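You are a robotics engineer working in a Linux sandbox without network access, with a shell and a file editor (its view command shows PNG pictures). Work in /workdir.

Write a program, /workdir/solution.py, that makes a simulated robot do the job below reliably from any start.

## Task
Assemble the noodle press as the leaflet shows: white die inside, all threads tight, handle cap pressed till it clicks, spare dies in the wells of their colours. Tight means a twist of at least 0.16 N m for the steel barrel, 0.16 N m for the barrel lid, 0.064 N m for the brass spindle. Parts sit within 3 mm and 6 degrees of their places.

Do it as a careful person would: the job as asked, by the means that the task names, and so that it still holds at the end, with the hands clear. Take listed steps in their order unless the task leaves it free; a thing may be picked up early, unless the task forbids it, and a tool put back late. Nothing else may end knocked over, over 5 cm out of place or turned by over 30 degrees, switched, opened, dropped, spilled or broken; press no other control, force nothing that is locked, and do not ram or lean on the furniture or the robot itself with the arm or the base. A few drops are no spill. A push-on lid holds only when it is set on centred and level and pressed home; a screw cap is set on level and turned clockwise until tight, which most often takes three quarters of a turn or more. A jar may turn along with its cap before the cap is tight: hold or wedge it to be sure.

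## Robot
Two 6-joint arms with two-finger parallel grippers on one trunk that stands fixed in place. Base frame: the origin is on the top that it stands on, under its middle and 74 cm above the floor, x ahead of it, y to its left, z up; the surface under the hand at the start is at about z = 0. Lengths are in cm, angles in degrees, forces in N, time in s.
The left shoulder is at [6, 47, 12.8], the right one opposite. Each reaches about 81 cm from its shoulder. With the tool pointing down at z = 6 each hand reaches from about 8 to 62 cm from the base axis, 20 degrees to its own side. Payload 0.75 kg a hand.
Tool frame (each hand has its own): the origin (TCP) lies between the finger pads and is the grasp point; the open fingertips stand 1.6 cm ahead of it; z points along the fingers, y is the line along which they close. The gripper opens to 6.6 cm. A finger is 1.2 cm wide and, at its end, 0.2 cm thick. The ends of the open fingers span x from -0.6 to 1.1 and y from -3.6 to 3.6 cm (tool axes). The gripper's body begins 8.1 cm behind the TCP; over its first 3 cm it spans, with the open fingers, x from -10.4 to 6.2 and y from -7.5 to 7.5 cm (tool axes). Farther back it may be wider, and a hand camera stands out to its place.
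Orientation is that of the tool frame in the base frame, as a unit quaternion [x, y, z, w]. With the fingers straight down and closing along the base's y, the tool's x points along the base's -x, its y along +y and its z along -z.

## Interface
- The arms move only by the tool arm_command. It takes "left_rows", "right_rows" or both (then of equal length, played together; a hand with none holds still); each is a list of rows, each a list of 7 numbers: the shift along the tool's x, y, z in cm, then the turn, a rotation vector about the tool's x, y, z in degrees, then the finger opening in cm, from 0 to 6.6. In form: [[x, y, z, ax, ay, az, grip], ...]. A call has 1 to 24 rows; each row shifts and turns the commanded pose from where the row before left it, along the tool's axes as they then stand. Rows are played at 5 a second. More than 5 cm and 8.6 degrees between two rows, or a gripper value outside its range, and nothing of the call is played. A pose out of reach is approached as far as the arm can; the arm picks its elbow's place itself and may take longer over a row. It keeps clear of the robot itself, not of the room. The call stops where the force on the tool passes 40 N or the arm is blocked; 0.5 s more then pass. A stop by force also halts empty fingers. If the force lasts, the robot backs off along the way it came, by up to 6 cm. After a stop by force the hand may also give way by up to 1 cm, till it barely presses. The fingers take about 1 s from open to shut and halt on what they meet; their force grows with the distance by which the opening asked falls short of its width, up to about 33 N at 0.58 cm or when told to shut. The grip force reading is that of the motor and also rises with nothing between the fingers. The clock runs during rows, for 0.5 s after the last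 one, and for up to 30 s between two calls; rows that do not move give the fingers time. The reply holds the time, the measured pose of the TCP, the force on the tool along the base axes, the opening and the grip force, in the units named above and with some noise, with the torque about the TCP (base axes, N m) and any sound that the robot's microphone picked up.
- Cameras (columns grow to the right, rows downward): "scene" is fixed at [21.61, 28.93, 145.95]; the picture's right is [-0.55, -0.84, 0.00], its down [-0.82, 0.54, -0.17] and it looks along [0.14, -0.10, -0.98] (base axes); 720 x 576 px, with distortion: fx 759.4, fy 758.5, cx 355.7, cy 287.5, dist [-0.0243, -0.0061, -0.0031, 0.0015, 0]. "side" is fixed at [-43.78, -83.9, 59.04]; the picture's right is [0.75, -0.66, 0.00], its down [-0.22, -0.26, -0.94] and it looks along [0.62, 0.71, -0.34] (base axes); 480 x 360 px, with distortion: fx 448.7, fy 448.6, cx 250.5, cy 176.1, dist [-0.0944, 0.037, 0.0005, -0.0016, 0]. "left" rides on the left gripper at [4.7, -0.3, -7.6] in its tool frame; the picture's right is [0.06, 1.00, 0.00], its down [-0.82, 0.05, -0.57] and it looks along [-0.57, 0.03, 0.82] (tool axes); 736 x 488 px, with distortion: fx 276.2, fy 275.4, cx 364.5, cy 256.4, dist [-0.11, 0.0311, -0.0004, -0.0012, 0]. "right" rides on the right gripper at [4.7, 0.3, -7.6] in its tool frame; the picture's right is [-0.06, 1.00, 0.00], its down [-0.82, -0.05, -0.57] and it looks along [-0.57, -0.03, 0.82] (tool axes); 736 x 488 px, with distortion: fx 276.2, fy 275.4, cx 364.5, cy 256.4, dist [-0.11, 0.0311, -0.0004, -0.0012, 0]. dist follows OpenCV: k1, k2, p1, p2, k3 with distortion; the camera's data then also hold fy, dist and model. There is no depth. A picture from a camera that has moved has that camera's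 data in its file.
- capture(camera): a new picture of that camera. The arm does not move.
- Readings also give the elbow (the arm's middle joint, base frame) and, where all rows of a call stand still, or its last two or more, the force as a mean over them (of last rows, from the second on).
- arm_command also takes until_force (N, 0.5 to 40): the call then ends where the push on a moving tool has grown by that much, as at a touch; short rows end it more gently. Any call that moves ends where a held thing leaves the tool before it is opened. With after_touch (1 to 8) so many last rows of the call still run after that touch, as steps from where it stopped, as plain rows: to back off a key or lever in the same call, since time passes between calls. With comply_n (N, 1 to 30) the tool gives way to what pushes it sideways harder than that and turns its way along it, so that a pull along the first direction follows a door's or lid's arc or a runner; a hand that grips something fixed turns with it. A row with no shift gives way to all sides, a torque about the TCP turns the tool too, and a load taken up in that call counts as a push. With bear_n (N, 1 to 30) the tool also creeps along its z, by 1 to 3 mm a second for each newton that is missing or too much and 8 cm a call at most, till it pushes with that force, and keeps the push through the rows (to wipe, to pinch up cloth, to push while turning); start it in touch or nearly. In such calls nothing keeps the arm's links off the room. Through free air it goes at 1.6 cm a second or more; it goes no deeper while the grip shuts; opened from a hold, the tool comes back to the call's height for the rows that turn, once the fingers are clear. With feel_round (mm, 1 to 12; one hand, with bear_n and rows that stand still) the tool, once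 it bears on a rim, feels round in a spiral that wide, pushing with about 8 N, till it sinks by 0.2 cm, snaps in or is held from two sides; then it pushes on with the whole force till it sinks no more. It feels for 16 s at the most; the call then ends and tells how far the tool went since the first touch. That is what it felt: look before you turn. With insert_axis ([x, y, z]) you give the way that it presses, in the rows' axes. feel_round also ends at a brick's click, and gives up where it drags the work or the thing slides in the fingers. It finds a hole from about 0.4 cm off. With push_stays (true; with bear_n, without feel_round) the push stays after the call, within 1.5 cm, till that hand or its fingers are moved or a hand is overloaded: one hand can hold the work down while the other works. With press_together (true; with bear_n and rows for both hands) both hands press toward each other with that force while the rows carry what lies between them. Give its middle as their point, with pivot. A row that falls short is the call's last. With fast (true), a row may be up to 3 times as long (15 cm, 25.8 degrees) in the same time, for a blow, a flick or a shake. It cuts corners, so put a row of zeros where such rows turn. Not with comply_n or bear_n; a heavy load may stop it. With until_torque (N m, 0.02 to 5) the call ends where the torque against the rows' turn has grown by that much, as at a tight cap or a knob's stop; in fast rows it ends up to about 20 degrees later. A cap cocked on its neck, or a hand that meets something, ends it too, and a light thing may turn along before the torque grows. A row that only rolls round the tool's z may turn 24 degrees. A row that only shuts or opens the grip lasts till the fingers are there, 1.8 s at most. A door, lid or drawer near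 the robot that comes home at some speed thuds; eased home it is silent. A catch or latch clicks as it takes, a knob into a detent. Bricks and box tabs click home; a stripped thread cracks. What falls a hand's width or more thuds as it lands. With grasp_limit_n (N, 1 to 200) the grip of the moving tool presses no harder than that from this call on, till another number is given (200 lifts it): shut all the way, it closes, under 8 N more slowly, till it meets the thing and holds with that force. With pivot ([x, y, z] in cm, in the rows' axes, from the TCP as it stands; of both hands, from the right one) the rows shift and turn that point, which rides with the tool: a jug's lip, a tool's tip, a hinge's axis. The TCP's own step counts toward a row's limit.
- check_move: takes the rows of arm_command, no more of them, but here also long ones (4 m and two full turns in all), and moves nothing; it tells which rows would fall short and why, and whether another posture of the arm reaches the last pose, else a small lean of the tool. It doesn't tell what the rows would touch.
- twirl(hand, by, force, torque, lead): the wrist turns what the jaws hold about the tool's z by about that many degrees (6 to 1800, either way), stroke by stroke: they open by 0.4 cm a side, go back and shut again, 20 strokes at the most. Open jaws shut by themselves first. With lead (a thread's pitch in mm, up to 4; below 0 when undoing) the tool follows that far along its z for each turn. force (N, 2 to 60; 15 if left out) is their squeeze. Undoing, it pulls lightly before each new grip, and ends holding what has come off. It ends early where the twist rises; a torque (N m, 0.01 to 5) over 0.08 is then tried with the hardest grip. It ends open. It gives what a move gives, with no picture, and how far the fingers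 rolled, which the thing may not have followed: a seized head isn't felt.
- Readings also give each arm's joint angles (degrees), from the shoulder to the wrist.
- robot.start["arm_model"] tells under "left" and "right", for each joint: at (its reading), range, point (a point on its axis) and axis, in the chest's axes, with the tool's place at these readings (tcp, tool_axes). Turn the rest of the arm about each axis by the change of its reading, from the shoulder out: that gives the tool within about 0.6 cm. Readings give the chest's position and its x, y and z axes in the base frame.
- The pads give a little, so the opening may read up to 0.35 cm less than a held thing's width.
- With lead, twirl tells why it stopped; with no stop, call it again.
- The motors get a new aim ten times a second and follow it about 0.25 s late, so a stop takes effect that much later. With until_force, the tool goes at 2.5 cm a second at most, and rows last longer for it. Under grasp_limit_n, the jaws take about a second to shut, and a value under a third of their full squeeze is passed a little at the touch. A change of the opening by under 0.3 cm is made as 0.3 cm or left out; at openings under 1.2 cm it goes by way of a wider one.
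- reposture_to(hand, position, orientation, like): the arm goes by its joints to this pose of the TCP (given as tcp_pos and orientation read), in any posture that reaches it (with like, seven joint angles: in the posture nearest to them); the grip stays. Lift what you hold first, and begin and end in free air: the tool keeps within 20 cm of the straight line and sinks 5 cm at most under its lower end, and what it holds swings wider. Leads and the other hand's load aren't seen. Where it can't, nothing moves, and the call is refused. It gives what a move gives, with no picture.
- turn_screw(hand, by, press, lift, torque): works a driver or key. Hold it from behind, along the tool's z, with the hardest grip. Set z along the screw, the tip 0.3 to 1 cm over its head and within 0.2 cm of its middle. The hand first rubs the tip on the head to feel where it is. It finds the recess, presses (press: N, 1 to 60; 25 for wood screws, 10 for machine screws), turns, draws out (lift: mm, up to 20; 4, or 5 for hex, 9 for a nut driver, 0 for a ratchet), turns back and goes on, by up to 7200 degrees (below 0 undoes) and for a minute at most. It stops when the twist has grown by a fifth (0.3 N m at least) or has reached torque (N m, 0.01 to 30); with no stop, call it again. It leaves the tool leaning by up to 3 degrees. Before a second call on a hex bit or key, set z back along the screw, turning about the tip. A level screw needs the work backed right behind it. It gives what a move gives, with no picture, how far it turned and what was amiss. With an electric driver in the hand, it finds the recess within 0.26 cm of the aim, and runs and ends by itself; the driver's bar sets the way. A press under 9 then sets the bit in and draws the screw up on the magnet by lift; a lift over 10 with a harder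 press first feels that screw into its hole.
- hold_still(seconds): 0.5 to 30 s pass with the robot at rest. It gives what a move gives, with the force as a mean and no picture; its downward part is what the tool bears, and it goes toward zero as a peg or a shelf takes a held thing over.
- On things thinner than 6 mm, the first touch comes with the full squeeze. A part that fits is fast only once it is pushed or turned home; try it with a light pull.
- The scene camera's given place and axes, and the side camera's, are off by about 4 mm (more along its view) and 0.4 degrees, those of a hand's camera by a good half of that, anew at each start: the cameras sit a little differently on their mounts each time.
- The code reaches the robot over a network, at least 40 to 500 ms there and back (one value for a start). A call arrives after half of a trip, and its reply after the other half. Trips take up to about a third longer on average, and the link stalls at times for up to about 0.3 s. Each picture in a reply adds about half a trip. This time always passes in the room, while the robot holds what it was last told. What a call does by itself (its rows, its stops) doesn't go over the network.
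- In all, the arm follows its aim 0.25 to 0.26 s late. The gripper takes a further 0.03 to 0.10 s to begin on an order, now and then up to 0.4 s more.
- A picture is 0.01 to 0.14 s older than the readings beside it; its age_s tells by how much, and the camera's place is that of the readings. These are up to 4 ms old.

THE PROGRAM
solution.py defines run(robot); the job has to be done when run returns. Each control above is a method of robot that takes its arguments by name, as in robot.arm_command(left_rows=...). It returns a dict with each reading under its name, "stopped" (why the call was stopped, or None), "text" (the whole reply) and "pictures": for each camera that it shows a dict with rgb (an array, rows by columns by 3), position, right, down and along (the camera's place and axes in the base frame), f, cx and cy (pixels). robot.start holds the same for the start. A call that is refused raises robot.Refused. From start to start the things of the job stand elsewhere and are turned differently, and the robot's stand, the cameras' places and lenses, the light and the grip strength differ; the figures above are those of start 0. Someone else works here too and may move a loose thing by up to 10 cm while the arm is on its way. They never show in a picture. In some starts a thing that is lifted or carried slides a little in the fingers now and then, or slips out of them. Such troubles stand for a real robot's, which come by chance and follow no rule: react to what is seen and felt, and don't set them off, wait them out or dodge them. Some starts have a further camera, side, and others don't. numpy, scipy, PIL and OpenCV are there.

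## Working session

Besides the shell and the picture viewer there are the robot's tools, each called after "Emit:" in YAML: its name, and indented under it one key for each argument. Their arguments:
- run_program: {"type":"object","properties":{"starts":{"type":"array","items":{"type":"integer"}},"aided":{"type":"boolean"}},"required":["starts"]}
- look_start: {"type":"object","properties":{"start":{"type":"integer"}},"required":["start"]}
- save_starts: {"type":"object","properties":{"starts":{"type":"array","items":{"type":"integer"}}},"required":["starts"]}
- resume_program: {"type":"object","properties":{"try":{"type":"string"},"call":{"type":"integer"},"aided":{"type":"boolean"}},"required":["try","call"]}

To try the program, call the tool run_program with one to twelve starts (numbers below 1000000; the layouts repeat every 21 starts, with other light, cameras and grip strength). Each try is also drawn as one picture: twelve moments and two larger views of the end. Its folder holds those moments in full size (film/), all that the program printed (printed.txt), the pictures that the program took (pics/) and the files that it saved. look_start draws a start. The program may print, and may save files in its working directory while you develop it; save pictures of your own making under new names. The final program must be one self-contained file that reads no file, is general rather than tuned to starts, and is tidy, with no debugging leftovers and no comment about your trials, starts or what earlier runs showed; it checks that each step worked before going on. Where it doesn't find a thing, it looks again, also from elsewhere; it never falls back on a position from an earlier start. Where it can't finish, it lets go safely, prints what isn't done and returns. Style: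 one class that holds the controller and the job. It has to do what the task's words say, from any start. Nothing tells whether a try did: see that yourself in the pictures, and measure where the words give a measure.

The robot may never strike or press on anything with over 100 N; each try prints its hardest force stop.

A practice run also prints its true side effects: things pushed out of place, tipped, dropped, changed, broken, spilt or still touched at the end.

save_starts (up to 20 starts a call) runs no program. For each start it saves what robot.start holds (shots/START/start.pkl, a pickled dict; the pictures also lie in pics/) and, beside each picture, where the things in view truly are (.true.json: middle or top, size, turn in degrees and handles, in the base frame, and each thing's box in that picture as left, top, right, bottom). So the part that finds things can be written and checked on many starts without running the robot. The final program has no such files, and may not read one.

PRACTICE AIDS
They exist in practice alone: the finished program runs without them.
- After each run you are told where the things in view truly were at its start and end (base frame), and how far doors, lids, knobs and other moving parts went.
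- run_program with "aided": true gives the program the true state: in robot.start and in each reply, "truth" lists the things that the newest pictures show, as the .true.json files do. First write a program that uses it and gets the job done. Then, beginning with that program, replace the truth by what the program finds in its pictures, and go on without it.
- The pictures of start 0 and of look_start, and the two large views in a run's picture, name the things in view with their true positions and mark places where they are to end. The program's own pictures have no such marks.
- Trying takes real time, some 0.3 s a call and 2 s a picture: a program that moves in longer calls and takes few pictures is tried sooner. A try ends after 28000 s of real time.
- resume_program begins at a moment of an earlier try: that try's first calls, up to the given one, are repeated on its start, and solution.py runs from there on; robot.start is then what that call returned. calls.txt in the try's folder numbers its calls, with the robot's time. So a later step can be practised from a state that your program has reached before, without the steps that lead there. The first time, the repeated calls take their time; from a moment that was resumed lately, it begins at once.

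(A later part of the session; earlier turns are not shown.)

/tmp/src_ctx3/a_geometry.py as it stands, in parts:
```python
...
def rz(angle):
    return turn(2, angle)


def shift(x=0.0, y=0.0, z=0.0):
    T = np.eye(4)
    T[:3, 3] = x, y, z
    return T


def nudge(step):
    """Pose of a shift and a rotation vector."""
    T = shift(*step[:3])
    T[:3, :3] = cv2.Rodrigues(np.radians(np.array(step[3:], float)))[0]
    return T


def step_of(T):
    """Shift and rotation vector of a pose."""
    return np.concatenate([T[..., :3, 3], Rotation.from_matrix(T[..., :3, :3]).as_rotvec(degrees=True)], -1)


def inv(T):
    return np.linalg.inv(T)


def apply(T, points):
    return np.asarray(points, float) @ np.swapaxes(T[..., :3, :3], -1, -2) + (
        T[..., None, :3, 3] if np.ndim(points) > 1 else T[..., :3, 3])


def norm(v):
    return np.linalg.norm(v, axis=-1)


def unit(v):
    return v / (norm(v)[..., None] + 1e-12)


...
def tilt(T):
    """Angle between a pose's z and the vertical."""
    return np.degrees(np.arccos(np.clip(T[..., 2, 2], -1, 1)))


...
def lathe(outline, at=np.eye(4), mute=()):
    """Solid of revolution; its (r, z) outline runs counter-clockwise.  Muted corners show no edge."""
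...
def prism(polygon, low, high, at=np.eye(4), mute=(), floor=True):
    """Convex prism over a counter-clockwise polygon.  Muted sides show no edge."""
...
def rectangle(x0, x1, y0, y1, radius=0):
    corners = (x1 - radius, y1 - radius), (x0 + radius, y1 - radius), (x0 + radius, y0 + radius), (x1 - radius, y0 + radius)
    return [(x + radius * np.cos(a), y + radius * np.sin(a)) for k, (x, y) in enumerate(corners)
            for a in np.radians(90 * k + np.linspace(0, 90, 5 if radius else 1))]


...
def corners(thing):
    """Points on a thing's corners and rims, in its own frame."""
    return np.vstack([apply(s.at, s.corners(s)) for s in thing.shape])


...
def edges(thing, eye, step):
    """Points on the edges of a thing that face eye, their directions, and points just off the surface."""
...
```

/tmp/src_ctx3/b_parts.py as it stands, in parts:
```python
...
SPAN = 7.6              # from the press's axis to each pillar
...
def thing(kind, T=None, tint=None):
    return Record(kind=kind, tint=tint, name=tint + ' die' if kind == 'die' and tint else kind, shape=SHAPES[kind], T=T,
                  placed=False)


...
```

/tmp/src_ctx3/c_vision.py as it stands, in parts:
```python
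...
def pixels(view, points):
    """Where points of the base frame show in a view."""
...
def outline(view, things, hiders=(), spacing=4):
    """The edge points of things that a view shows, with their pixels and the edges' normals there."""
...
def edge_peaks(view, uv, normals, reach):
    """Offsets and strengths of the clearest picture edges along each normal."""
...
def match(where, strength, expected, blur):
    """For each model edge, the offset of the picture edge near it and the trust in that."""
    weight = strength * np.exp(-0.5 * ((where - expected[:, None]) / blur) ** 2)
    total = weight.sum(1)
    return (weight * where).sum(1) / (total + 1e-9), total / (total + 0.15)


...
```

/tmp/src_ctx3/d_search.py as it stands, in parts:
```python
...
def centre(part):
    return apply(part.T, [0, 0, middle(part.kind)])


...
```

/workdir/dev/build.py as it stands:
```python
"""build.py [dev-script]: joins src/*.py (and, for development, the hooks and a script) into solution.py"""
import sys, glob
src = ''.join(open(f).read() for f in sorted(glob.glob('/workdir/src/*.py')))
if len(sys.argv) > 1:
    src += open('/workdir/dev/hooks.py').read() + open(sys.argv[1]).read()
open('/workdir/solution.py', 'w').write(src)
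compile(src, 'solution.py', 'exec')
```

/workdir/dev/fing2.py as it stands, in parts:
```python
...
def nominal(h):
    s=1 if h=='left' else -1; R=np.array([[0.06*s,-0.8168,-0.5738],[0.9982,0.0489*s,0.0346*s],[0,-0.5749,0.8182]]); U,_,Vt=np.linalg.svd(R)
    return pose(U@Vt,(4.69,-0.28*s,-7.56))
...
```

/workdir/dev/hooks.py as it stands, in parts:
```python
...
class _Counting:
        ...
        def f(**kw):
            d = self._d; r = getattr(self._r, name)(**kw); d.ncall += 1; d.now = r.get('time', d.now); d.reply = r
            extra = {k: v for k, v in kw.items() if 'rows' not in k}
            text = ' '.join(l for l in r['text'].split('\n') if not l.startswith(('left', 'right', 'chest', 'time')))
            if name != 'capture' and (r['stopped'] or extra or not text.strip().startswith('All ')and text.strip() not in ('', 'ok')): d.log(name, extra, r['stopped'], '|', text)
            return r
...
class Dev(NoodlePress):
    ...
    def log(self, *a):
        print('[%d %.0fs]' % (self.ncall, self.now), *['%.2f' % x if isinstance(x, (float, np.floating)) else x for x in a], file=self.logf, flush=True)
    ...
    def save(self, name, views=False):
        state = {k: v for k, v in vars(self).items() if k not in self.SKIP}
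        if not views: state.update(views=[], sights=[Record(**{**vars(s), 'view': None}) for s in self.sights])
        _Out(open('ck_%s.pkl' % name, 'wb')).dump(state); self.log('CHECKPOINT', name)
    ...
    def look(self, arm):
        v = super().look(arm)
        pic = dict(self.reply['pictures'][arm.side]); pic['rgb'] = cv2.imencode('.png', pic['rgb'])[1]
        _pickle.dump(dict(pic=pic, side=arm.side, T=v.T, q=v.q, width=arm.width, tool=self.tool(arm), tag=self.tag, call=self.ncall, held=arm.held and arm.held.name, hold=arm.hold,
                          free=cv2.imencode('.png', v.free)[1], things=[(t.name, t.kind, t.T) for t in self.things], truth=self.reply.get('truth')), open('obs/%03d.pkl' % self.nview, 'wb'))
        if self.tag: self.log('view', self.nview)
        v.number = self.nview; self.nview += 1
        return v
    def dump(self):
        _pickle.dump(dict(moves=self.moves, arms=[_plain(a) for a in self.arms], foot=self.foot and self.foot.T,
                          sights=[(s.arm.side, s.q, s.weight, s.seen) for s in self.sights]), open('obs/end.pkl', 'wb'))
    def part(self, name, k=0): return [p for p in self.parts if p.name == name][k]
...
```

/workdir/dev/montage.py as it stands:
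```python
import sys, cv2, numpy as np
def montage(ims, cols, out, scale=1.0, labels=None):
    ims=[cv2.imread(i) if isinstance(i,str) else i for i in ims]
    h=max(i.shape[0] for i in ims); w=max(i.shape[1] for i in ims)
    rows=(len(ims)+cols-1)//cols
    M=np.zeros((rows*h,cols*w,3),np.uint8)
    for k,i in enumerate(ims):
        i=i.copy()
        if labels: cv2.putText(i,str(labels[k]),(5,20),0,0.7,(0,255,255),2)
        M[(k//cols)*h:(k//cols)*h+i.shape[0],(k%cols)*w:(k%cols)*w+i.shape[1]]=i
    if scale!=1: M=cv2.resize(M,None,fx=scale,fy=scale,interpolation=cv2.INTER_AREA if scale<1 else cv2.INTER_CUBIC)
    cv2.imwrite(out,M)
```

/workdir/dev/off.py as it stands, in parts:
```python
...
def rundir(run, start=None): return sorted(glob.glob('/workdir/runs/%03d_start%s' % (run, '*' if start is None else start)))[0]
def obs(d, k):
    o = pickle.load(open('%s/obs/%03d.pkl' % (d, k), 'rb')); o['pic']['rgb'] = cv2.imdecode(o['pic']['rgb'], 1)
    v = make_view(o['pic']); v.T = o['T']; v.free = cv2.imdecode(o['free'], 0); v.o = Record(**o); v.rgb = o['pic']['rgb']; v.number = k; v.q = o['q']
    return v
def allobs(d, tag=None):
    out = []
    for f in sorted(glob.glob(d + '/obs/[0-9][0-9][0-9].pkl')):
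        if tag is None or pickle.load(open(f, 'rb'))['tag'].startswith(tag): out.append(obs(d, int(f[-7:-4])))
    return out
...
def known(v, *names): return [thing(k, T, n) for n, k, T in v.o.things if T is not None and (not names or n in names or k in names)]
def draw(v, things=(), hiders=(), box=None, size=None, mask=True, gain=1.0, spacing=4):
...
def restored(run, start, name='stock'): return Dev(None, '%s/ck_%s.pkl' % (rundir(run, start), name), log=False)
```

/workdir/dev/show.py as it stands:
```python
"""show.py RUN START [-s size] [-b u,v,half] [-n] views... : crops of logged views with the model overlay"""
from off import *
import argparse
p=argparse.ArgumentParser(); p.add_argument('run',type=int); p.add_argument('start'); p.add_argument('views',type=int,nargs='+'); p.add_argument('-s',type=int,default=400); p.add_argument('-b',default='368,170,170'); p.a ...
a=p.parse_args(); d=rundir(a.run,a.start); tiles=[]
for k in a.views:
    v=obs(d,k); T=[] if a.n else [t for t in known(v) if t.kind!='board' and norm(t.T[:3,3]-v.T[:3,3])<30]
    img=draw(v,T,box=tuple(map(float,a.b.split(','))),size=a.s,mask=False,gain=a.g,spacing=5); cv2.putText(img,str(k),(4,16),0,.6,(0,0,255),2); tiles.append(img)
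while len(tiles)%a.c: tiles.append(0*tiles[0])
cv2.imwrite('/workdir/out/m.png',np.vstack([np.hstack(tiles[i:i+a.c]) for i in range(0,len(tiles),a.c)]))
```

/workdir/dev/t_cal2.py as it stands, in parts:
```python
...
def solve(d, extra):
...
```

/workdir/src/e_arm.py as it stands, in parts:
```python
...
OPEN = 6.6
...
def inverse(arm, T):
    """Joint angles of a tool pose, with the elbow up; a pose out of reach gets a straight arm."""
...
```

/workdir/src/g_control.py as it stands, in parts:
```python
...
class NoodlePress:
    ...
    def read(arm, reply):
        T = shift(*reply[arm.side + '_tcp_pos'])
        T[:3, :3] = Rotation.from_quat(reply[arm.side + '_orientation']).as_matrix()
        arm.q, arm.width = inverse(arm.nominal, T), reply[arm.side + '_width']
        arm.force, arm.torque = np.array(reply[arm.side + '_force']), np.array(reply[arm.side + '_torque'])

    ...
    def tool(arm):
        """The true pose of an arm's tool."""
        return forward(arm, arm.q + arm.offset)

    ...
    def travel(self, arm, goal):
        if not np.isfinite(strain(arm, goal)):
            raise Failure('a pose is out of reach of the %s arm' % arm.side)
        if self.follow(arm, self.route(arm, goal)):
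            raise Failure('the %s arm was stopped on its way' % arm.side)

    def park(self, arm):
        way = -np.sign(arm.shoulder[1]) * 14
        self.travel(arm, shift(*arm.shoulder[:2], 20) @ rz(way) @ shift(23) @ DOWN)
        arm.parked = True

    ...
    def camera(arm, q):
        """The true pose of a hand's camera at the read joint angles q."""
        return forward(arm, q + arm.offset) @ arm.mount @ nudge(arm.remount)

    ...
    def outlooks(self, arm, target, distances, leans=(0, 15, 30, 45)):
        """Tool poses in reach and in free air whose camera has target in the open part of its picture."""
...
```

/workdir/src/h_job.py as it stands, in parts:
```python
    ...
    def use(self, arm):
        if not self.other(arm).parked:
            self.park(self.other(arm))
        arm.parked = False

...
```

```bash
cd /workdir; grep -v "None | $" runs/016_start9/log.txt | grep -v view | cut -c1-150
```

```text
[314 637s] stroke 300 lean 0.09 [ -46.53   46.39   42.88   -0.91   89.8  -133.94]
[315 639s] tw 500 miss 0.25 z 14.19 [-0.08 -0.04  0.02] [-1.3  0.5 -0.2] 4.99
[316 642s] tw 520 miss 0.16 z 14.19 [-0.09  0.03  0.04] [-0.4  0.1  0.3] 4.99
[317 644s] tw 540 miss 0.19 z 14.17 [-0.04  0.11 -0.02] [-0.3 -1.   0.4] 4.99
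[318 646s] tw 560 miss -0.03 z 14.10 [ 0.36  0.17 -0.01] [ 3.4 -6.2  6.5] 4.99
[319 649s] tw 580 miss 0.04 z 14.08 [-0.14  0.12  0.  ] [ 2.  -3.2  1.3] 4.99
[320 651s] tw 600 miss 0.01 z 14.06 [0.01 0.01 0.01] [ 3.2 -4.8  5.4] 4.99
[321 654s] tw 620 miss 0.18 z 14.07 [-0.18 -0.01  0.  ] [-1.3  0.4  0.9] 4.99
[322 656s] tw 640 miss 0.08 z 14.04 [-0.09  0.07  0.04] [ 1.7 -2.5 -0.3] 4.99
[323 658s] tw 660 miss 0.21 z 14.02 [-0.12  0.03  0.01] [ 1.3 -2.5  0.4] 4.99
[324 661s] tw 680 miss 0.18 z 14.02 [-0.1   0.05  0.05] [ 1.3 -0.4  0.5] 4.99
[325 663s] tw 700 miss 0.36 z 13.99 [-0.09  0.06  0.09] [ 1.7 -1.5 -0.7] 4.99
[326 666s] tw 720 miss 0.70 z 13.95 [0.   0.04 0.12] [ 3.2 -2.8  3.1] 4.93
[327 667s] tw 722 miss 1.03 z 13.96 [-0.01  0.07  0.19] [ 2.8 -2.7  3.2] 4.91
[328 669s] tw 724 miss 1.02 z 13.98 [-0.03 -0.02  0.16] [-0.1 -0.1  0.1] 4.91
[329 670s] tw 726 miss 0.84 z 14.06 [-0.1   0.    0.16] [ 0.8 -1.2  0.7] 4.91
[330 672s] tw 728 miss 0.79 z 14.10 [ 0.01 -0.05  0.16] [ 0.9 -1.   1.9] 4.91
[331 673s] tw 730 miss 0.95 z 14.11 [-0.33 -0.09  0.1 ] [-2.3  2.3  0.3] 4.91
[332 675s] tw 750 miss 0.67 z 14.16 [0.11 0.09 0.12] [ 3.6 -4.5  6.3] 4.91
[333 677s] tw 752 miss 0.72 z 14.17 [0.   0.06 0.24] [ 1.6 -2.1  0.9] 4.88
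[334 678s] tw 754 miss 0.82 z 14.16 [0.03 0.13 0.19] [ 3.5 -3.7  6.3] 4.86
[335 680s] tw 756 miss 1.07 z 14.16 [0.13 0.1  0.32] [ 2.5 -3.2  4.6] 4.84
[336 681s] back -0.06 [-0.16  0.04  0.02]
[338 682s] truth steel barrel [42.0, 8.8, 12.4] -12.00 0
[338 682s] truth barrel lid [22.5, 2.7, 2.4] 83.00 0
[338 682s] truth press bridge [42.0, 8.8, 9.3] 90.00 0
[341 686s] CHECKPOINT s5
[343 691s] take piston 0.75 184 [ 0.01  0.01 -0.07 -0.25  0.49  0.  ]
[346 697s] at [ 0.02  0.03 -0.05  0.07  0.14  0.07]
[347 698s] width 1.22 1.40 [ 0.07  0.1  -0.09 -0.08  0.22  0.18]
[348 700s] width 1.22
[351 710s] load 0.63 154 [ 0.17  0.16 -0.38  0.79  4.53  0.15]
[354 716s] over [ 0.   -0.01  3.46 -0.11  0.1   0.02] [ 2.4 -0.8  3.2]
[356 717s] sink 3.16 [-0.07  0.    3.45 -0.31  0.4   0.  ] [ 1.8 -1.   1.9]
[357 719s] sink 2.86 [-0.09  0.06  3.4  -0.62  0.2  -0.02] [ 0.1 -1.1  2.1]
[358 719s] truth orange piston [42.1, 9.2, 17.1] 136.00 7
[361 723s] truth orange piston [42.1, 8.9, 13.0] 123.00 0
[361 723s] CHECKPOINT s6
[363 728s] take lid 0.79 282 [0.01 0.12 0.1  1.12 0.64 0.02]
[366 734s] at [-0.1  -0.08 -0.11  0.12 -0.27 -0.12]
[367 736s] width 5.72 5.78 [-0.09 -0.07 -0.1   0.12 -0.27  0.03]
[368 738s] width 5.72
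[371 747s] load 0.74 351 [-0.01 -0.01  0.01  0.32 -0.32 -0.02]
[372 748s] over [ 0.02 -0.01  1.26 -0.05  0.03  0.04] [ 0.  -0.4  0.6]
[374 750s] sink 0.96 [-0.07  0.05  1.01  0.12  0.18  0.03] [ 1.2 -0.2  0. ]
[375 751s] sink 0.66 [ 0.02  0.01  0.58  0.19 -0.06 -0.06] [ 2.1 -3.3 -1.4]
[376 753s] sink 0.36 [ 0.    0.03  0.57  0.04  0.1  -0.07] [ 2.1 -2.7  4.8]
[377 755s] sink 0.06 [-0.01  0.05  0.57 -0.2   0.35  0.01] [ 2.4 -2.8  7.4]
[378 755s] truth barrel lid [42.1, 8.8, 16.2] -145.00 0
[378 755s] CHECKPOINT lid_on
[378 755s] stroke 300 lean 0.42 [ -46.11   46.32   36.9    -1.19   95.45 -133.45]
[379 757s] tw 20 miss 0.16 z 17.38 [0.22 0.22 0.02] [-0.6 -0.9  3. ] 5.72
[380 760s] tw 40 miss 0.05 z 17.34 [ 0.18  0.18 -0.01] [ 0.6  1.2 -0.3] 5.72
[381 762s] tw 60 miss 0.12 z 17.32 [0.46 0.29 0.03] [ 1.3 -0.4  1.8] 5.72
[382 765s] tw 80 miss -0.08 z 17.30 [0.4  0.08 0.02] [ 2.1 -0.3 -0.8] 5.72
[383 767s] tw 100 miss 0.05 z 17.48 [-0.04 -0.12  0.02] [-4.5  5.3 -5.8] 5.72
[384 770s] tw 120 miss 0.12 z 17.28 [-0.05 -0.09  0.07] [-0.5  0.6 -1.8] 5.72
[385 772s] tw 140 miss 0.08 z 17.27 [-0.18 -0.12  0.03] [-3.   3.3 -6.1] 5.72
[386 774s] tw 160 miss 0.12 z 17.23 [-0.01 -0.11  0.  ] [-0.7  1.  -1.6] 5.72
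[387 777s] tw 180 miss 0.08 z 17.18 [-0.06 -0.15  0.06] [-1.3  0.1 -2.1] 5.72
[388 779s] tw 200 miss -0.08 z 17.25 [-0.16 -0.09  0.06] [-2.6  2.8 -4.2] 5.72
[389 782s] tw 220 miss 0.18 z 17.20 [-0.05 -0.04  0.  ] [-1.3  0.5 -3.6] 5.72
[390 784s] tw 240 miss 0.25 z 17.16 [-0.04 -0.14  0.03] [-0.5  0.3 -1.8] 5.72
[391 786s] tw 260 miss 0.10 z 17.14 [0.39 0.15 0.08] [ 3.4 -4.8  7.1] 5.72
[392 789s] tw 280 miss 0.21 z 17.12 [0.21 0.15 0.02] [ 1.9 -3.1  3.4] 5.72
[393 791s] tw 300 miss 0.24 z 17.11 [0.12 0.18 0.02] [ 1.4 -1.5  1.2] 5.72
[395 793s] truth barrel lid [42.1, 8.9, 16.0] -85.00 0
[395 793s] truth press bridge [42.1, 8.9, 9.3] 89.00 0
[395 793s] CHECKPOINT lid0
[399 806s] stroke 300 lean 0.42 [ -46.51   46.6    37.36   -1.03   94.66 -134.02]
[400 809s] tw 320 miss 0.35 z 16.86 [-0.17 -0.08  0.06] [-2.9  3.2  0. ] 5.76
[401 811s] tw 340 miss 0.04 z 16.90 [-0.12 -0.06  0.04] [-3.7  5.  -0.2] 5.76
[402 814s] tw 360 miss 0.02 z 16.86 [0.2  0.14 0.04] [ 0.9 -1.4 -0.2] 5.76
[403 816s] tw 380 miss -0.08 z 16.88 [0.07 0.09 0.01] [ 0.5 -0.6 -0.3] 5.76
[404 818s] tw 400 miss 0.10 z 17.02 [-0.06 -0.1   0.06] [-4.2  4.2  0. ] 5.76
[405 821s] tw 420 miss -0.14 z 16.80 [ 0.    0.19 -0.04] [ 2.1 -1.   3.5] 5.76
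[406 823s] tw 440 miss 0.21 z 16.78 [0.1  0.2  0.06] [ 3.7 -3.8  6.8] 5.74
[407 826s] tw 460 miss -0.01 z 16.75 [ 0.1   0.19 -0.01] [ 3.1 -2.7  6.2] 5.74
[408 828s] tw 480 miss 0.08 z 16.79 [-0.11 -0.06  0.  ] [-4.   5.4  0. ] 5.74
[409 831s] tw 500 miss 0.10 z 16.72 [-0.07 -0.16  0.05] [ 0.6 -0.3  0. ] 5.74
[410 833s] tw 520 miss -0.11 z 16.71 [0.14 0.09 0.04] [ 2.2 -2.7  0.1] 5.74
[411 836s] tw 540 miss -0.06 z 16.69 [0.19 0.05 0.02] [ 2.9 -2.2  3.1] 5.74
[412 838s] tw 560 miss 0.03 z 16.67 [0.25 0.17 0.  ] [ 4.7 -4.2  6.3] 5.74
[413 841s] tw 580 miss 0.26 z 16.68 [0.29 0.12 0.02] [ 5.2 -3.9  5.6] 5.74
[414 843s] tw 600 miss 0.16 z 16.67 [0.19 0.07 0.03] [ 4.4 -2.8  4.6] 5.74
[416 844s] truth barrel lid [42.0, 8.8, 15.7] -24.00 0
[416 844s] truth press bridge [42.0, 8.8, 9.3] 89.00 0
[416 844s] CHECKPOINT lid1
[420 858s] stroke 300 lean 0.49 [ -46.41   46.41   38.04   -1.26   94.17 -133.76]
[421 860s] tw 620 miss 0.10 z 16.67 [0.03 0.08 0.02] [ 1.4 -2.1 -0.3] 5.80
[422 863s] tw 640 miss -0.09 z 16.82 [-0.07 -0.12  0.09] [-3.3  4.3  0.1] 5.80
[423 865s] tw 660 miss 0.02 z 16.63 [ 0.23  0.13 -0.02] [ 3.5 -3.5  5.6] 5.80
[424 868s] tw 680 miss 0.07 z 16.62 [0.38 0.15 0.  ] [ 2.2 -2.2  1.4] 5.80
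[425 870s] tw 700 miss 0.28 z 16.61 [-0.05 -0.03  0.04] [ 0.4 -0.8 -0.8] 5.80
[426 873s] tw 720 miss 0.19 z 16.73 [-0.12 -0.06  0.09] [-0.8  2.2 -1.1] 5.80
[427 875s] tw 740 miss 0.56 z 16.78 [ 0.   -0.01  0.18] [ 0.2 -0.9  1.3] 5.74
[428 877s] tw 742 miss 0.90 z 16.76 [-0.02  0.02  0.23] [ 0.3 -1.8  0.8] 5.72
[429 878s] tw 744 miss 1.41 z 16.75 [0.1  0.17 0.32] [ 2.9 -4.4  7.4] 5.72
[430 880s] back -0.09 [-0.13 -0.11  0.08]
[432 881s] truth barrel lid [42.1, 8.8, 15.6] -145.00 0
[432 881s] truth press bridge [42.1, 8.8, 9.3] 90.00 0
[435 885s] truth barrel lid [42.1, 8.8, 15.6] -145.00 0
[435 885s] CHECKPOINT s7
```

```bash
cd /workdir/dev; grep view ../runs/016_start9/log.txt | tr '\n' ' '; python3 show.py 16 9 73 74 75 76 78 79 -b 368,200,130
```

```text
[338 682s] view 70 [341 686s] view 71 [343 691s] view 72 [351 710s] view 73 [355 716s] view 74 [358 719s] view 75 [361 723s] view 76 [363 728s] view 77 [371 747s] view 78 [373 748s] view 79 [378 755s] view 80 [395 793s] view 81 [416 844s] view 82 [432 881s] view 83 [435 885s] view 84 
```

View /workdir/out/m.png

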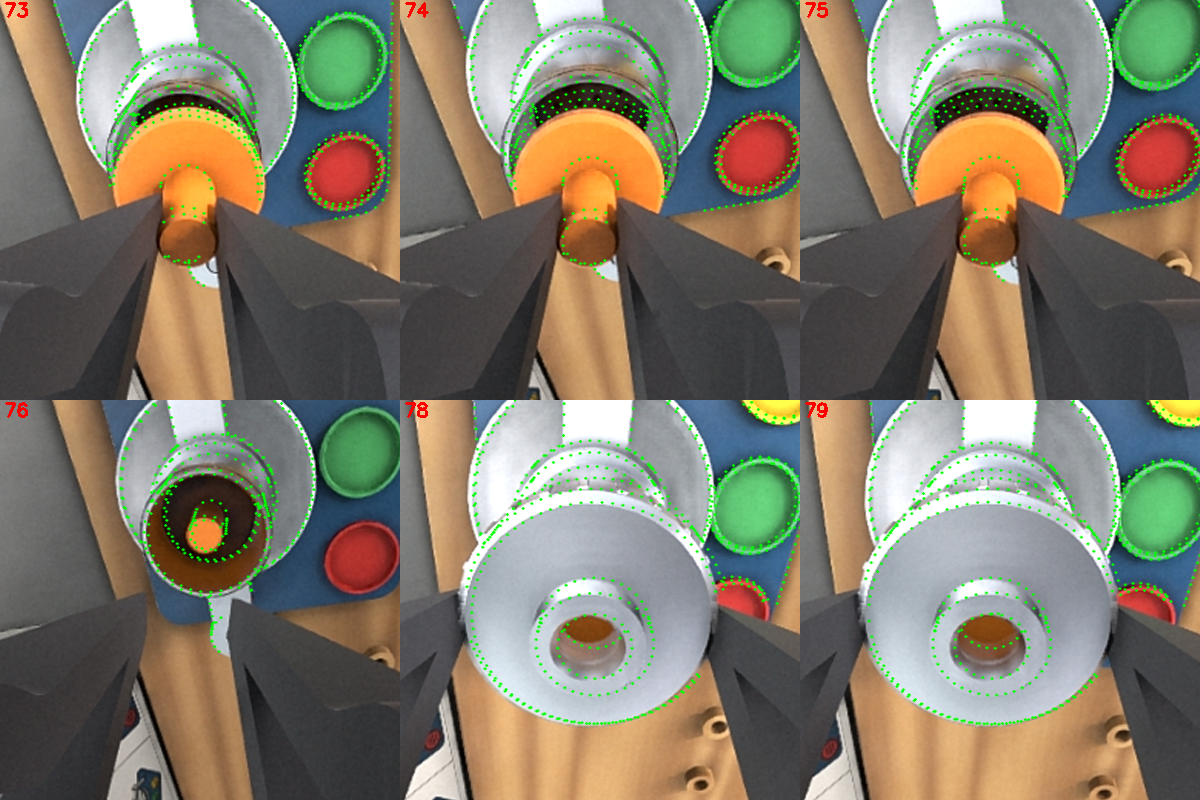

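```bash
cd /workdir/dev; cat > /tmp/a.py <<'E'
exec(open('/workdir/dev/off.py').read())
d=restored(10,9,'stock2')
for p in d.parts: print(p.name, p.T[:3,3], 'tilt %.1f score %.2f'%(tilt(p.T),p.score))
D=rundir(16,9)
for k in (72,73):
    v=obs(D,k); p=known(v,'piston')[0]; print(k,p.T[:3,3],tilt(p.T), v.o.tool[:3,3], None if v.o.hold is None else step_of(v.o.hold))
print(d.left.remount, d.left.offset, step_of(inv(d.left.nominal.root)@d.left.root))
E
python3 /tmp/a.py; python3 show.py 16 9 72 77 76 -b 368,170,90
```

```text
bowl [40.22 27.45  1.35] tilt 1.5 score 0.75
bridge [36.31 44.21  1.17] tilt 0.5 score 0.81
barrel [19.1  23.13  1.06] tilt 0.4 score 0.77
lid [22.05  2.8   1.08] tilt 0.5 score 0.79
white die [16.78 36.3   1.  ] tilt 32.6 score 0.84
red die [22.55 10.45  1.13] tilt 0.7 score 0.79
green die [ 30.22 -15.69   1.18] tilt 0.3 score 0.78
yellow die [49.36 -6.9   1.2 ] tilt 0.3 score 0.81
piston [25.5  31.43  1.17] tilt 0.3 score 0.74
handle [ 25.9  -22.89   1.17] tilt 0.5 score 0.74
cap [ 36.2  -23.87   1.19] tilt 0.9 score 0.79
spindle [36.82 -5.91  2.41] tilt 89.1 score 0.54
holder [30.94 31.52  0.16] tilt 4.5 score 0.77
holder [ 45.11 -16.02   1.12] tilt 1.0 score 0.67Traceback (most recent call last):
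  File "/tmp/a.py", line 3, in <module>
    for p in d.parts: print(p.name, p.T[:3,3], 'tilt %.1f score %.2f'%(tilt(p.T),p.score))
                                    ~~~^^^^^^
TypeError: 'NoneType' object is not subscriptable
```

View /workdir/out/m.png

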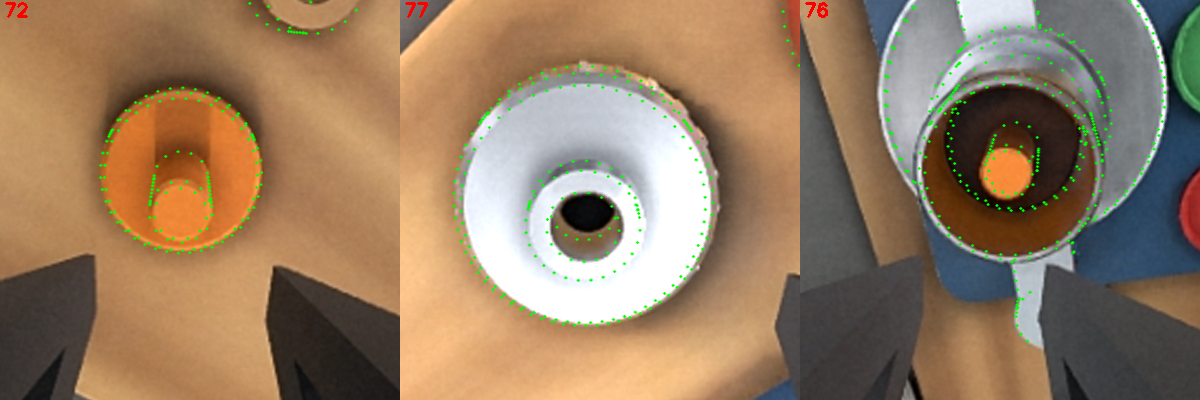

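```bash
cd /workdir; cat > dev/x5.py <<'E'
def orbit(d, arm, name, target, dist, n, leans=(15, 35, 50, 65)):
    d.tag = name; d.use(arm)
    poses = d.outlooks(arm, target, dist, leans)
    if not len(poses): return d.log('no views', name)
    eyes = (poses @ arm.mount)[:, :3, 3]; gap = norm(eyes - target); way = unit(eyes - target)
    chosen = [(way[:, 2] + gap / 20).argmin()]; far = norm(way - way[chosen[0]])
    while len(chosen) < n:
        chosen.append((far - gap / 40).argmax()); far = np.minimum(far, norm(way - way[chosen[-1]]))
    q = inverse(arm, poses)
    while chosen:
        k = min(chosen, key=lambda k: norm(q[k] - arm.q)); chosen.remove(k)
        try: d.travel(arm, poses[k]); d.look(arm)
        except Failure as e: d.log(e)
def run(robot):
    d = Dev(robot, '/workdir/runs/016_start9/ck_s7.pkl'); d.tag = 'job'; L, R = d.arms
    try:
        L.grip = OPEN; d.part('lid').T = d.foot.T @ shift(z=13.25)
        orbit(d, L, 'top', apply(d.foot.T, [0, 0, 13]), (14, 17), 8, (35, 50, 65, 80))
        orbit(d, L, 'low', apply(d.foot.T, [0, 0, 5]), (17, 21), 8, (35, 50, 65, 80))
        for name in ('spindle', 'handle', 'cap', 'green die'):
            orbit(d, R, name, centre(d.part(name)), (13, 15), 8)
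        d.park(R); d.save('orb')
    except Exception: d.log(_tb.format_exc()); print('FAILED')
    finally:
        d.dump(); print('real %.0f robot %.0f calls %d' % (_time.time() - d.t0, d.now, d.ncall))
E
cd dev; python3 mock.py 16 9 s7 dev/x5.py; grep -v "view " /tmp/mock/log.txt | cut -c1-200 | tail; cd ..; python3 dev/build.py dev/x5.py
```

```text
real 8 robot 232 calls 543
[543 232s] CHECKPOINT orb
```

Emit:
resume_program:
  try: "016_start9"
  call: 435

```text
start 9: the program ran to its end; ended at 1128 s after 107 calls; force stops 0; side effects: none; picture: runs/017_start9/film.png
truly, at the start (base frame, cm): noodle bowl middle [40.6, 27.3, 3.3], turned 174.0 degrees; steel pillar middle [31.5, 24.8, 4.7], turned -90.0 degrees; steel pillar middle [48.5, 40.6, 4.7], turned -15.0 degrees; press bridge middle [36.7, 44.1, 2.1], turned 52.0 degrees; white noodle die middle [16.8, 36.2, 1.7], turned 122.0 degrees; red noodle die middle [23.0, 10.3, 2.0], turned -58.0 degrees; green noodle die middle [30.6, -15.8, 2.0], turned 24.0 degrees; yellow noodle die middle [49.8, -7.0, 2.0], turned -173.0 degrees; orange piston middle [25.9, 31.3, 3.1], turned -89.0 degrees; cross handle middle [26.3, -23.0, 1.8], turned -167.0 degrees; steel barrel middle [19.5, 23.0, 4.1], turned 172.0 degrees; barrel lid middle [22.5, 2.7, 2.4], turned 83.0 degrees; brass spindle middle [34.5, -5.2, 2.5], turned -7.0 degrees; handle cap middle [36.6, -24.0, 2.0], turned -180.0 degrees; pastry board middle [34.5, 8.8, 1.7], turned -90.0 degrees; press foot middle [39.1, 8.8, 2.6], turned -90.0 degrees
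truly, at the end (base frame, cm): noodle bowl middle [42.0, 8.8, 4.7], turned 95.0 degrees; steel pillar middle [42.1, 16.4, 6.2], turned -31.0 degrees; steel pillar middle [42.0, 1.2, 6.2], turned 35.0 degrees; press bridge middle [42.1, 8.8, 9.3], turned 90.0 degrees; red noodle die middle [23.0, 10.3, 2.0], turned -58.0 degrees; green noodle die middle [30.6, -15.8, 2.0], turned 24.0 degrees; yellow noodle die middle [49.8, -7.0, 2.0], turned -173.0 degrees; orange piston middle [42.0, 8.8, 13.0], turned 124.0 degrees; cross handle middle [26.3, -23.0, 1.8], turned -167.0 degrees; steel barrel middle [42.1, 8.8, 12.4], turned -12.0 degrees; barrel lid middle [42.1, 8.8, 15.6], turned -145.0 degrees; brass spindle middle [34.6, -4.9, 2.5], turned 73.0 degrees; handle cap middle [36.6, -24.0, 2.0], turned -180.0 degrees; yellow t-shirt middle [31.6, -41.2, 1.2], its own corners (two of the hem, then the upper outer ends) [[19.1, -34.1, 0.2], [20.4, -33.8, 1.2], [29.2, -42.2, 1.6], [29.7, -43.8, 0.5]], the middle of its top edge [21.8, -48.3, 0.9], 25% lying open; noodle press leaflet middle [61.9, 38.8, 13.3], turned -90.0 degrees; pastry board middle [34.5, 8.8, 1.7], turned -90.0 degrees
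real 212 robot 1128 calls 542
```

```bash
cd /workdir/dev; cat > crop.py <<'E'
"""crop.py RUN START tag-or-views name [-s size] [-n]: crops round a part in logged views"""
exec(open('/workdir/dev/off.py').read())
import argparse
p=argparse.ArgumentParser(); p.add_argument('run',type=int); p.add_argument('start'); p.add_argument('tag'); p.add_argument('name'); p.add_argument('-s',type=int,default=300); p.add_argument('-n',action='store_true'); p.add_argument('-c',type=int,default=4); p.add_argument('-g',type=float,default=1.1); p.add_argument('-r',type=float,default=0)
a=p.parse_args(); d=rundir(a.run,a.start); tiles=[]
for v in ([obs(d,int(k)) for k in a.tag.split(',')] if a.tag[0].isdigit() else allobs(d,a.tag)):
    t=known(v,a.name)[0]; c=centre(t); r=(a.r or 1.15*norm(apply(t.T,corners(t))-c).max())*276/norm(v.T[:3,3]-c)
    img=draw(v,[] if a.n else [t],box=(*pixels(v,c),r),size=a.s,mask=False,gain=a.g,spacing=3); cv2.putText(img,str(v.number),(4,16),0,.6,(0,0,255),2); tiles.append(img)
while len(tiles)%a.c: tiles.append(0*tiles[0])
cv2.imwrite('/workdir/out/m.png',np.vstack([np.hstack(tiles[i:i+a.c]) for i in range(0,len(tiles),a.c)]))
E
python3 crop.py 17 9 spindle spindle -n -s 330; cp ../out/m.png ../out/m1.png; python3 crop.py 17 9 top barrel -n -s 330 -r 6.5
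```

```text
(no output)
```

View /workdir/out/m1.png

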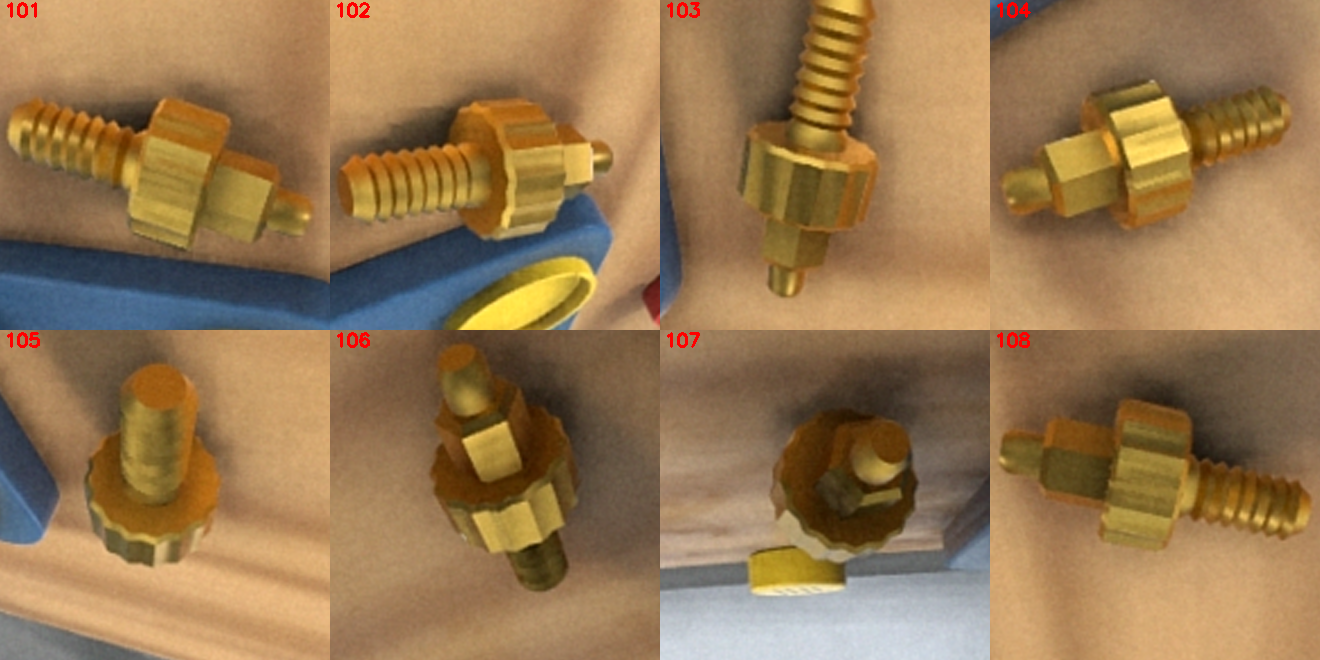

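View /workdir/out/m.png

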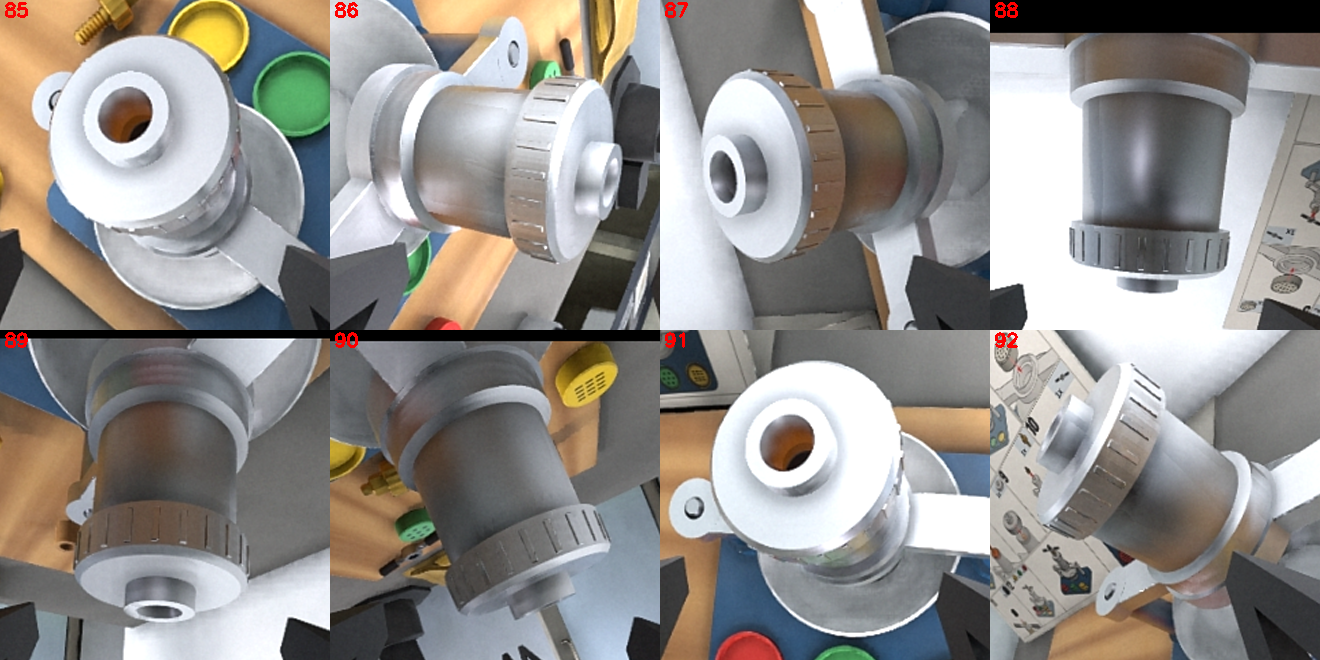

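```bash
cd /workdir/dev; cat > shapefit.py <<'E'
exec(open('/workdir/dev/off.py').read())
from scipy.spatial import cKDTree
def shapefit(models, groups, blurs=(3,2,1.5,1,0.8,0.6,0.6), vprior=(.04,.04,.04,.1,.1,.1), sprior=0.15):
    """models: kind -> (make, params dict, fixed names); groups: list of (things, views, hiders); things get .spread"""
    names=[(k,n) for k,(mk,P,fx) in models.items() for n in P if n not in fx]; P0={kn:models[kn[0]][1][kn[1]] for kn in names}
    col={}; N=len(names); pri=[sprior]*N
    for things,views,_ in groups:
        for t in things:
            if id(t) not in col: col[id(t)]=N; N+=6; pri+=list(t.spread)
        for v in views:
            if id(v) not in col: col[id(v)]=N; N+=6; pri+=list(getattr(v,'spread',vprior))
    x=np.zeros(N); prior=np.diag(1/np.array(pri)**2)
    def shape(k,dn=None):
        mk,P,_=models[k]; return mk(Record(**{n:val+(1e-3 if n==dn else 0) for n,val in P.items()}))
    for blur in blurs:
        rows=[]; owner=[]
        for things,views,hiders in groups:
            for t in things:
                if t.kind in models: t.shape=shape(t.kind)
            for v in views:
                eye=v.T[:3,3]
                for t in things:
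                    pts,uv,nrm=outline(v,[t],[o for o in things if o is not t]+list(hiders),3)
                    if len(pts)<2: continue
                    J=np.zeros((len(pts),N)); sl=np.stack([((pixels(v,pts+1e-3*a)-uv)*nrm).sum(1) for a in np.eye(3)],1)/1e-3
                    for o,sg in ((t,1),(v,-1)):
                        s=sl@o.T[:3,:3]; J[:,col[id(o)]:col[id(o)]+6]=sg*np.hstack([s,np.radians(np.cross(apply(inv(o.T),pts),s))])
                    st=3*norm(t.T[:3,3]-eye)/v.focal[0]
                    for c,(k,n) in enumerate(names):
                        if k==t.kind:
                            p2=edges(Record(T=t.T,shape=shape(k,n)),eye,st)[0]; dd,ii=cKDTree(p2).query(pts); J[:,c]=((p2[ii]-pts)*sl).sum(1)/1e-3*(dd<0.005)
                    rows.append((J,*edge_peaks(v,uv,nrm,int(2.5*blur+1)))); owner+=[t.kind]*len(pts)
        J,where,strength=(np.vstack(c) for c in zip(*rows)); ch=np.zeros(N)
        for _ in range(6):
            off,trust=match(where,strength,J@ch,blur); W=J.T*trust/(2*blur)**2; ch=np.linalg.solve(W@J+prior,W@off-prior@x)
        x+=ch; done=set()
        for c,(k,n) in enumerate(names): models[k][1][n]+=ch[c]
        for things,views,_ in groups:
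            for o in (*things,*views):
                if id(o) not in done: done.add(id(o)); o.T=o.T@nudge(ch[col[id(o)]:col[id(o)]+6])
    sd=np.sqrt(np.diag(inv(W@J+prior))); trust=match(where,strength,J@ch,0.8)[1]; owner=np.array(owner)
    for k in models:
        print(k,'score %.2f'%trust[owner==k].mean(),' '.join('%s=%.3f(%+.2f~%.2f)'%(n,models[k][1][n],x[c],sd[c]) for c,(kk,n) in enumerate(names) if kk==k))
    for things,views,_ in groups:
        for t in things:
            if t.kind in models: t.shape=shape(t.kind)
        print(' view rms',np.sqrt(np.mean([x[col[id(v)]:col[id(v)]+6]**2 for v in views],0)))
def sheet(items,size=330,cols=4,gain=1.1,out='m'):
    tiles=[]
    for v,things,c,r in items:
        img=draw(v,things,box=(*pixels(v,c),r*276/norm(v.T[:3,3]-c)),size=size,mask=False,gain=gain,spacing=3); cv2.putText(img,str(v.number),(4,16),0,.6,(0,0,255),2); tiles.append(img)
    while len(tiles)%cols: tiles.append(0*tiles[0])
    cv2.imwrite('/workdir/out/%s.png'%out,np.vstack([np.hstack(tiles[i:i+cols]) for i in range(0,len(tiles),cols)]))
def th(kind,T,spread=(.3,.3,.3,3,3,3)):
    t=thing(kind,T); t.spread=spread; return t
E
cat > sf1.py <<'E'
exec(open('/workdir/dev/shapefit.py').read())
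D=rundir(17,9); V=allobs(D,'top')+allobs(D,'low'); F=known(V[0],'foot')[0].T
M={}
M['lid']=(lambda p:[lathe([(2.5,0),(p.R,0),(p.R,p.h1),(p.r2,p.h2),(p.rb,p.h2),(p.rb,p.H),(p.hole,p.H),(p.hole,1),(2.5,1)],mute=[7])],dict(R=2.87,h1=1.29,r2=2.69,h2=1.51,rb=1.2,H=2.3,hole=.76),['H'])
M['barrel']=(lambda p:[lathe([(2.55,0),(p.R,0),(p.R,p.f1),(p.ro,p.f2),(p.ro,5.8),(p.ri,5.8),(p.ri,.9),(2.55,.9)])],dict(R=2.83,f1=1.27,f2=1.42,ro=2.41,ri=2.26),[])
M['bridge']=(lambda p:[lathe([(p.hole,0),(p.R,0),(p.R,p.t),(p.no,p.t),(p.no,p.H),(p.ni,p.H),(p.ni,p.seat),(p.hole,p.seat)]),*[lathe([(p.eh,0),(p.eR,0),(p.eR,p.t),(p.eh,p.t)],shift(x)) for x in (-SPAN,SPAN)],*[prism(rectangle(x,x+4,-p.w,p.w),0,p.t+.001,mute=[1,3]) for x in (-6.7,2.7)]],dict(hole=1.68,R=3.1,t=1.03,no=2.44,ni=2.26,H=1.75,seat=1.01,eh=.56,eR=1.5,w=1.185),[])
M['pillar']=(lambda p:[lathe([(0,0),(p.r-p.c,0),(p.r,p.ch),(p.r,p.l),(p.R,p.l),(p.R,p.L-p.l),(p.r,p.L-p.l),(p.r,p.L-p.ch),(p.r-p.c,p.L),(0,p.L)])],dict(r=.49,c=.08,ch=.15,l=1.13,R=.9,L=6.9),['L'])
M['bowl']=(lambda p:[lathe([(0,0),(p.r0,0),(p.r0+.05,.3),(p.r1,1.3),(p.r2,2.6),(p.R,p.z3),(p.r4,p.H),(p.r2-.3,2.7),(p.r1-.3,1.5),(p.rf,p.zf),(0,p.zf)])],dict(r0=2.8,r1=4,r2=4.97,R=5.38,z3=3.87,r4=5.25,H=4.1,rf=2.39,zf=.65),['H'])
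M['foot']=(lambda p:[prism(rectangle(p.x0,p.x1,-p.w,p.w,p.cr),0,p.edge,floor=False),lathe([(p.ri,p.P),(p.ro,p.P),(p.ro,p.rh),(p.ri,p.rh)]),*[lathe([(p.si,p.P),(p.so,p.P),(p.so,p.sh),(p.si,p.sh)],shift(0,y),mute=[0]) for y in (-p.span,p.span)],*[lathe([(0,p.P),(p.wo,p.P),(p.wo,p.wh),(p.wi,p.wh),(p.wi,p.wf),(0,p.wf)],shift(p.wx,y)) for y in (-p.wy,0,p.wy)]],dict(x0=-11.8,x1=6,w=10,cr=1.8,edge=1.23,P=1.3,ri=3.03,ro=3.24,rh=1.77,si=.63,so=1.25,sh=2.7,span=7.6,wo=2.5,wi=2.28,wh=1.84,wf=1.38,wx=-8.8,wy=6.6),['span'])
S=(.1,.1,.3,.5,.5,1)
foot=th('foot',F,(.05,.05,1e-3,1e-3,1e-3,.2)); board=known(V[0],'board')
T=dict(bowl=th('bowl',F@shift(z=1.45),S),p1=th('pillar',F@shift(0,7.6,1.55),S),p2=th('pillar',F@shift(0,-7.6,1.55),S),bridge=th('bridge',F@shift(z=7.25)@rz(90),S),barrel=th('barrel',F@shift(z=8.27),S),lid=th('lid',F@shift(z=13.25),S))
D2=rundir(12,9); D3=rundir(16,9); o=lambda *k:[obs(D2,i) for i in k]
G=[([foot,*T.values()],V,[]),([foot,T['bowl']],o(42),[]),([foot,T['bowl'],T['p2']],o(47),[]),([foot,T['bowl'],T['p1'],T['p2']],o(52),[]),([foot,T['bowl'],T['p1'],T['p2'],T['bridge']],o(57),[]),
   ([foot,T['bowl'],T['p1'],T['p2'],T['bridge'],T['barrel']],[obs(D3,71),obs(D3,76)],[])]
d=restored(10,9,'stock2'); sv=[s.view for s in d.sights]
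for v in sv: v.T=d.camera(v.arm,v.q); v.number=0
G.append(([foot],sv,[]))
shapefit(M,G)
for k,t in T.items(): print(k,step_of(inv(F)@t.T))
sheet([(v,G[0][0],apply(F,[0,0,8]),10.5) for v in (V[1],V[3],V[9],V[10],V[12],V[14])],size=480,cols=3)
E
python3 sf1.py
```

```text
lid score 0.75 R=2.901(+0.03~0.00) h1=1.295(+0.00~0.00) r2=2.704(+0.01~0.00) h2=1.504(-0.01~0.00) rb=1.201(+0.00~0.00) hole=0.771(+0.01~0.00)
barrel score 0.78 R=2.900(+0.07~0.00) f1=1.238(-0.03~0.02) f2=1.440(+0.02~0.02) ro=2.498(+0.09~0.00) ri=2.387(+0.13~0.01)
bridge score 0.72 hole=1.685(+0.01~0.01) R=3.101(+0.00~0.00) t=1.077(+0.05~0.00) no=2.458(+0.02~0.01) ni=2.460(+0.20~0.01) H=1.749(-0.00~0.03) seat=1.147(+0.14~0.03) eh=0.566(+0.01~0.00) eR=1.505(+0.01~0.00) w=1.167(-0.02~0.00)
pillar score 0.72 r=0.513(+0.02~0.00) c=0.128(+0.05~0.01) ch=0.260(+0.11~0.02) l=1.188(+0.06~0.02) R=0.899(-0.00~0.00)
bowl score 0.80 r0=2.714(-0.09~0.02) r1=3.990(-0.01~0.02) r2=4.994(+0.02~0.01) R=5.503(+0.12~0.01) z3=4.079(+0.21~0.03) r4=5.506(+0.26~0.00) rf=2.450(+0.06~0.00) zf=0.699(+0.05~0.01)
foot score 0.82 x0=-11.797(+0.00~0.00) x1=6.001(+0.00~0.00) w=9.972(-0.03~0.00) cr=1.799(-0.00~0.01) edge=1.241(+0.01~0.01) P=1.364(+0.06~0.01) ri=3.261(+0.23~0.00) ro=3.248(+0.01~0.00) rh=1.738(-0.03~0.01) si=0.623(-0.01~0.01) so=1.259(+0.01~0.00) sh=2.652(-0.05~0.01) wo=2.501(+0.00~0.00) wi=2.507(+0.23~0.00) wh=1.845(+0.00~0.01) wf=1.845(+0.47~0.01) wx=-8.812(-0.01~0.00) wy=6.606(+0.01~0.00)
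 view rms [0.03 0.02 0.04 0.08 0.05 0.08]
 view rms [0.04 0.01 0.01 0.05 0.06 0.01]
 view rms [0.01 0.01 0.   0.02 0.05 0.04]
 view rms [0.01 0.03 0.01 0.05 0.05 0.05]
 view rms [0.07 0.02 0.01 0.07 0.09 0.2 ]
 view rms [0.06 0.04 0.01 0.1  0.15 0.09]
 view rms [0.02 0.01 0.02 0.03 0.04 0.06]
bowl [ 0.01 -0.02  1.26 -0.1  -0.04 -0.  ]
p1 [ 0.09  7.62  1.44  0.07 -0.13  0.  ]
p2 [-0.01 -7.61  1.47  0.04  0.08 -0.  ]
bridge [ 0.03 -0.02  7.16 -0.05  0.05 90.11]
barrel [ 0.03 -0.03  8.12 -0.08  0.01  0.  ]
lid [ 0.02 -0.02 13.23 -0.04 -0.   -0.  ]
```

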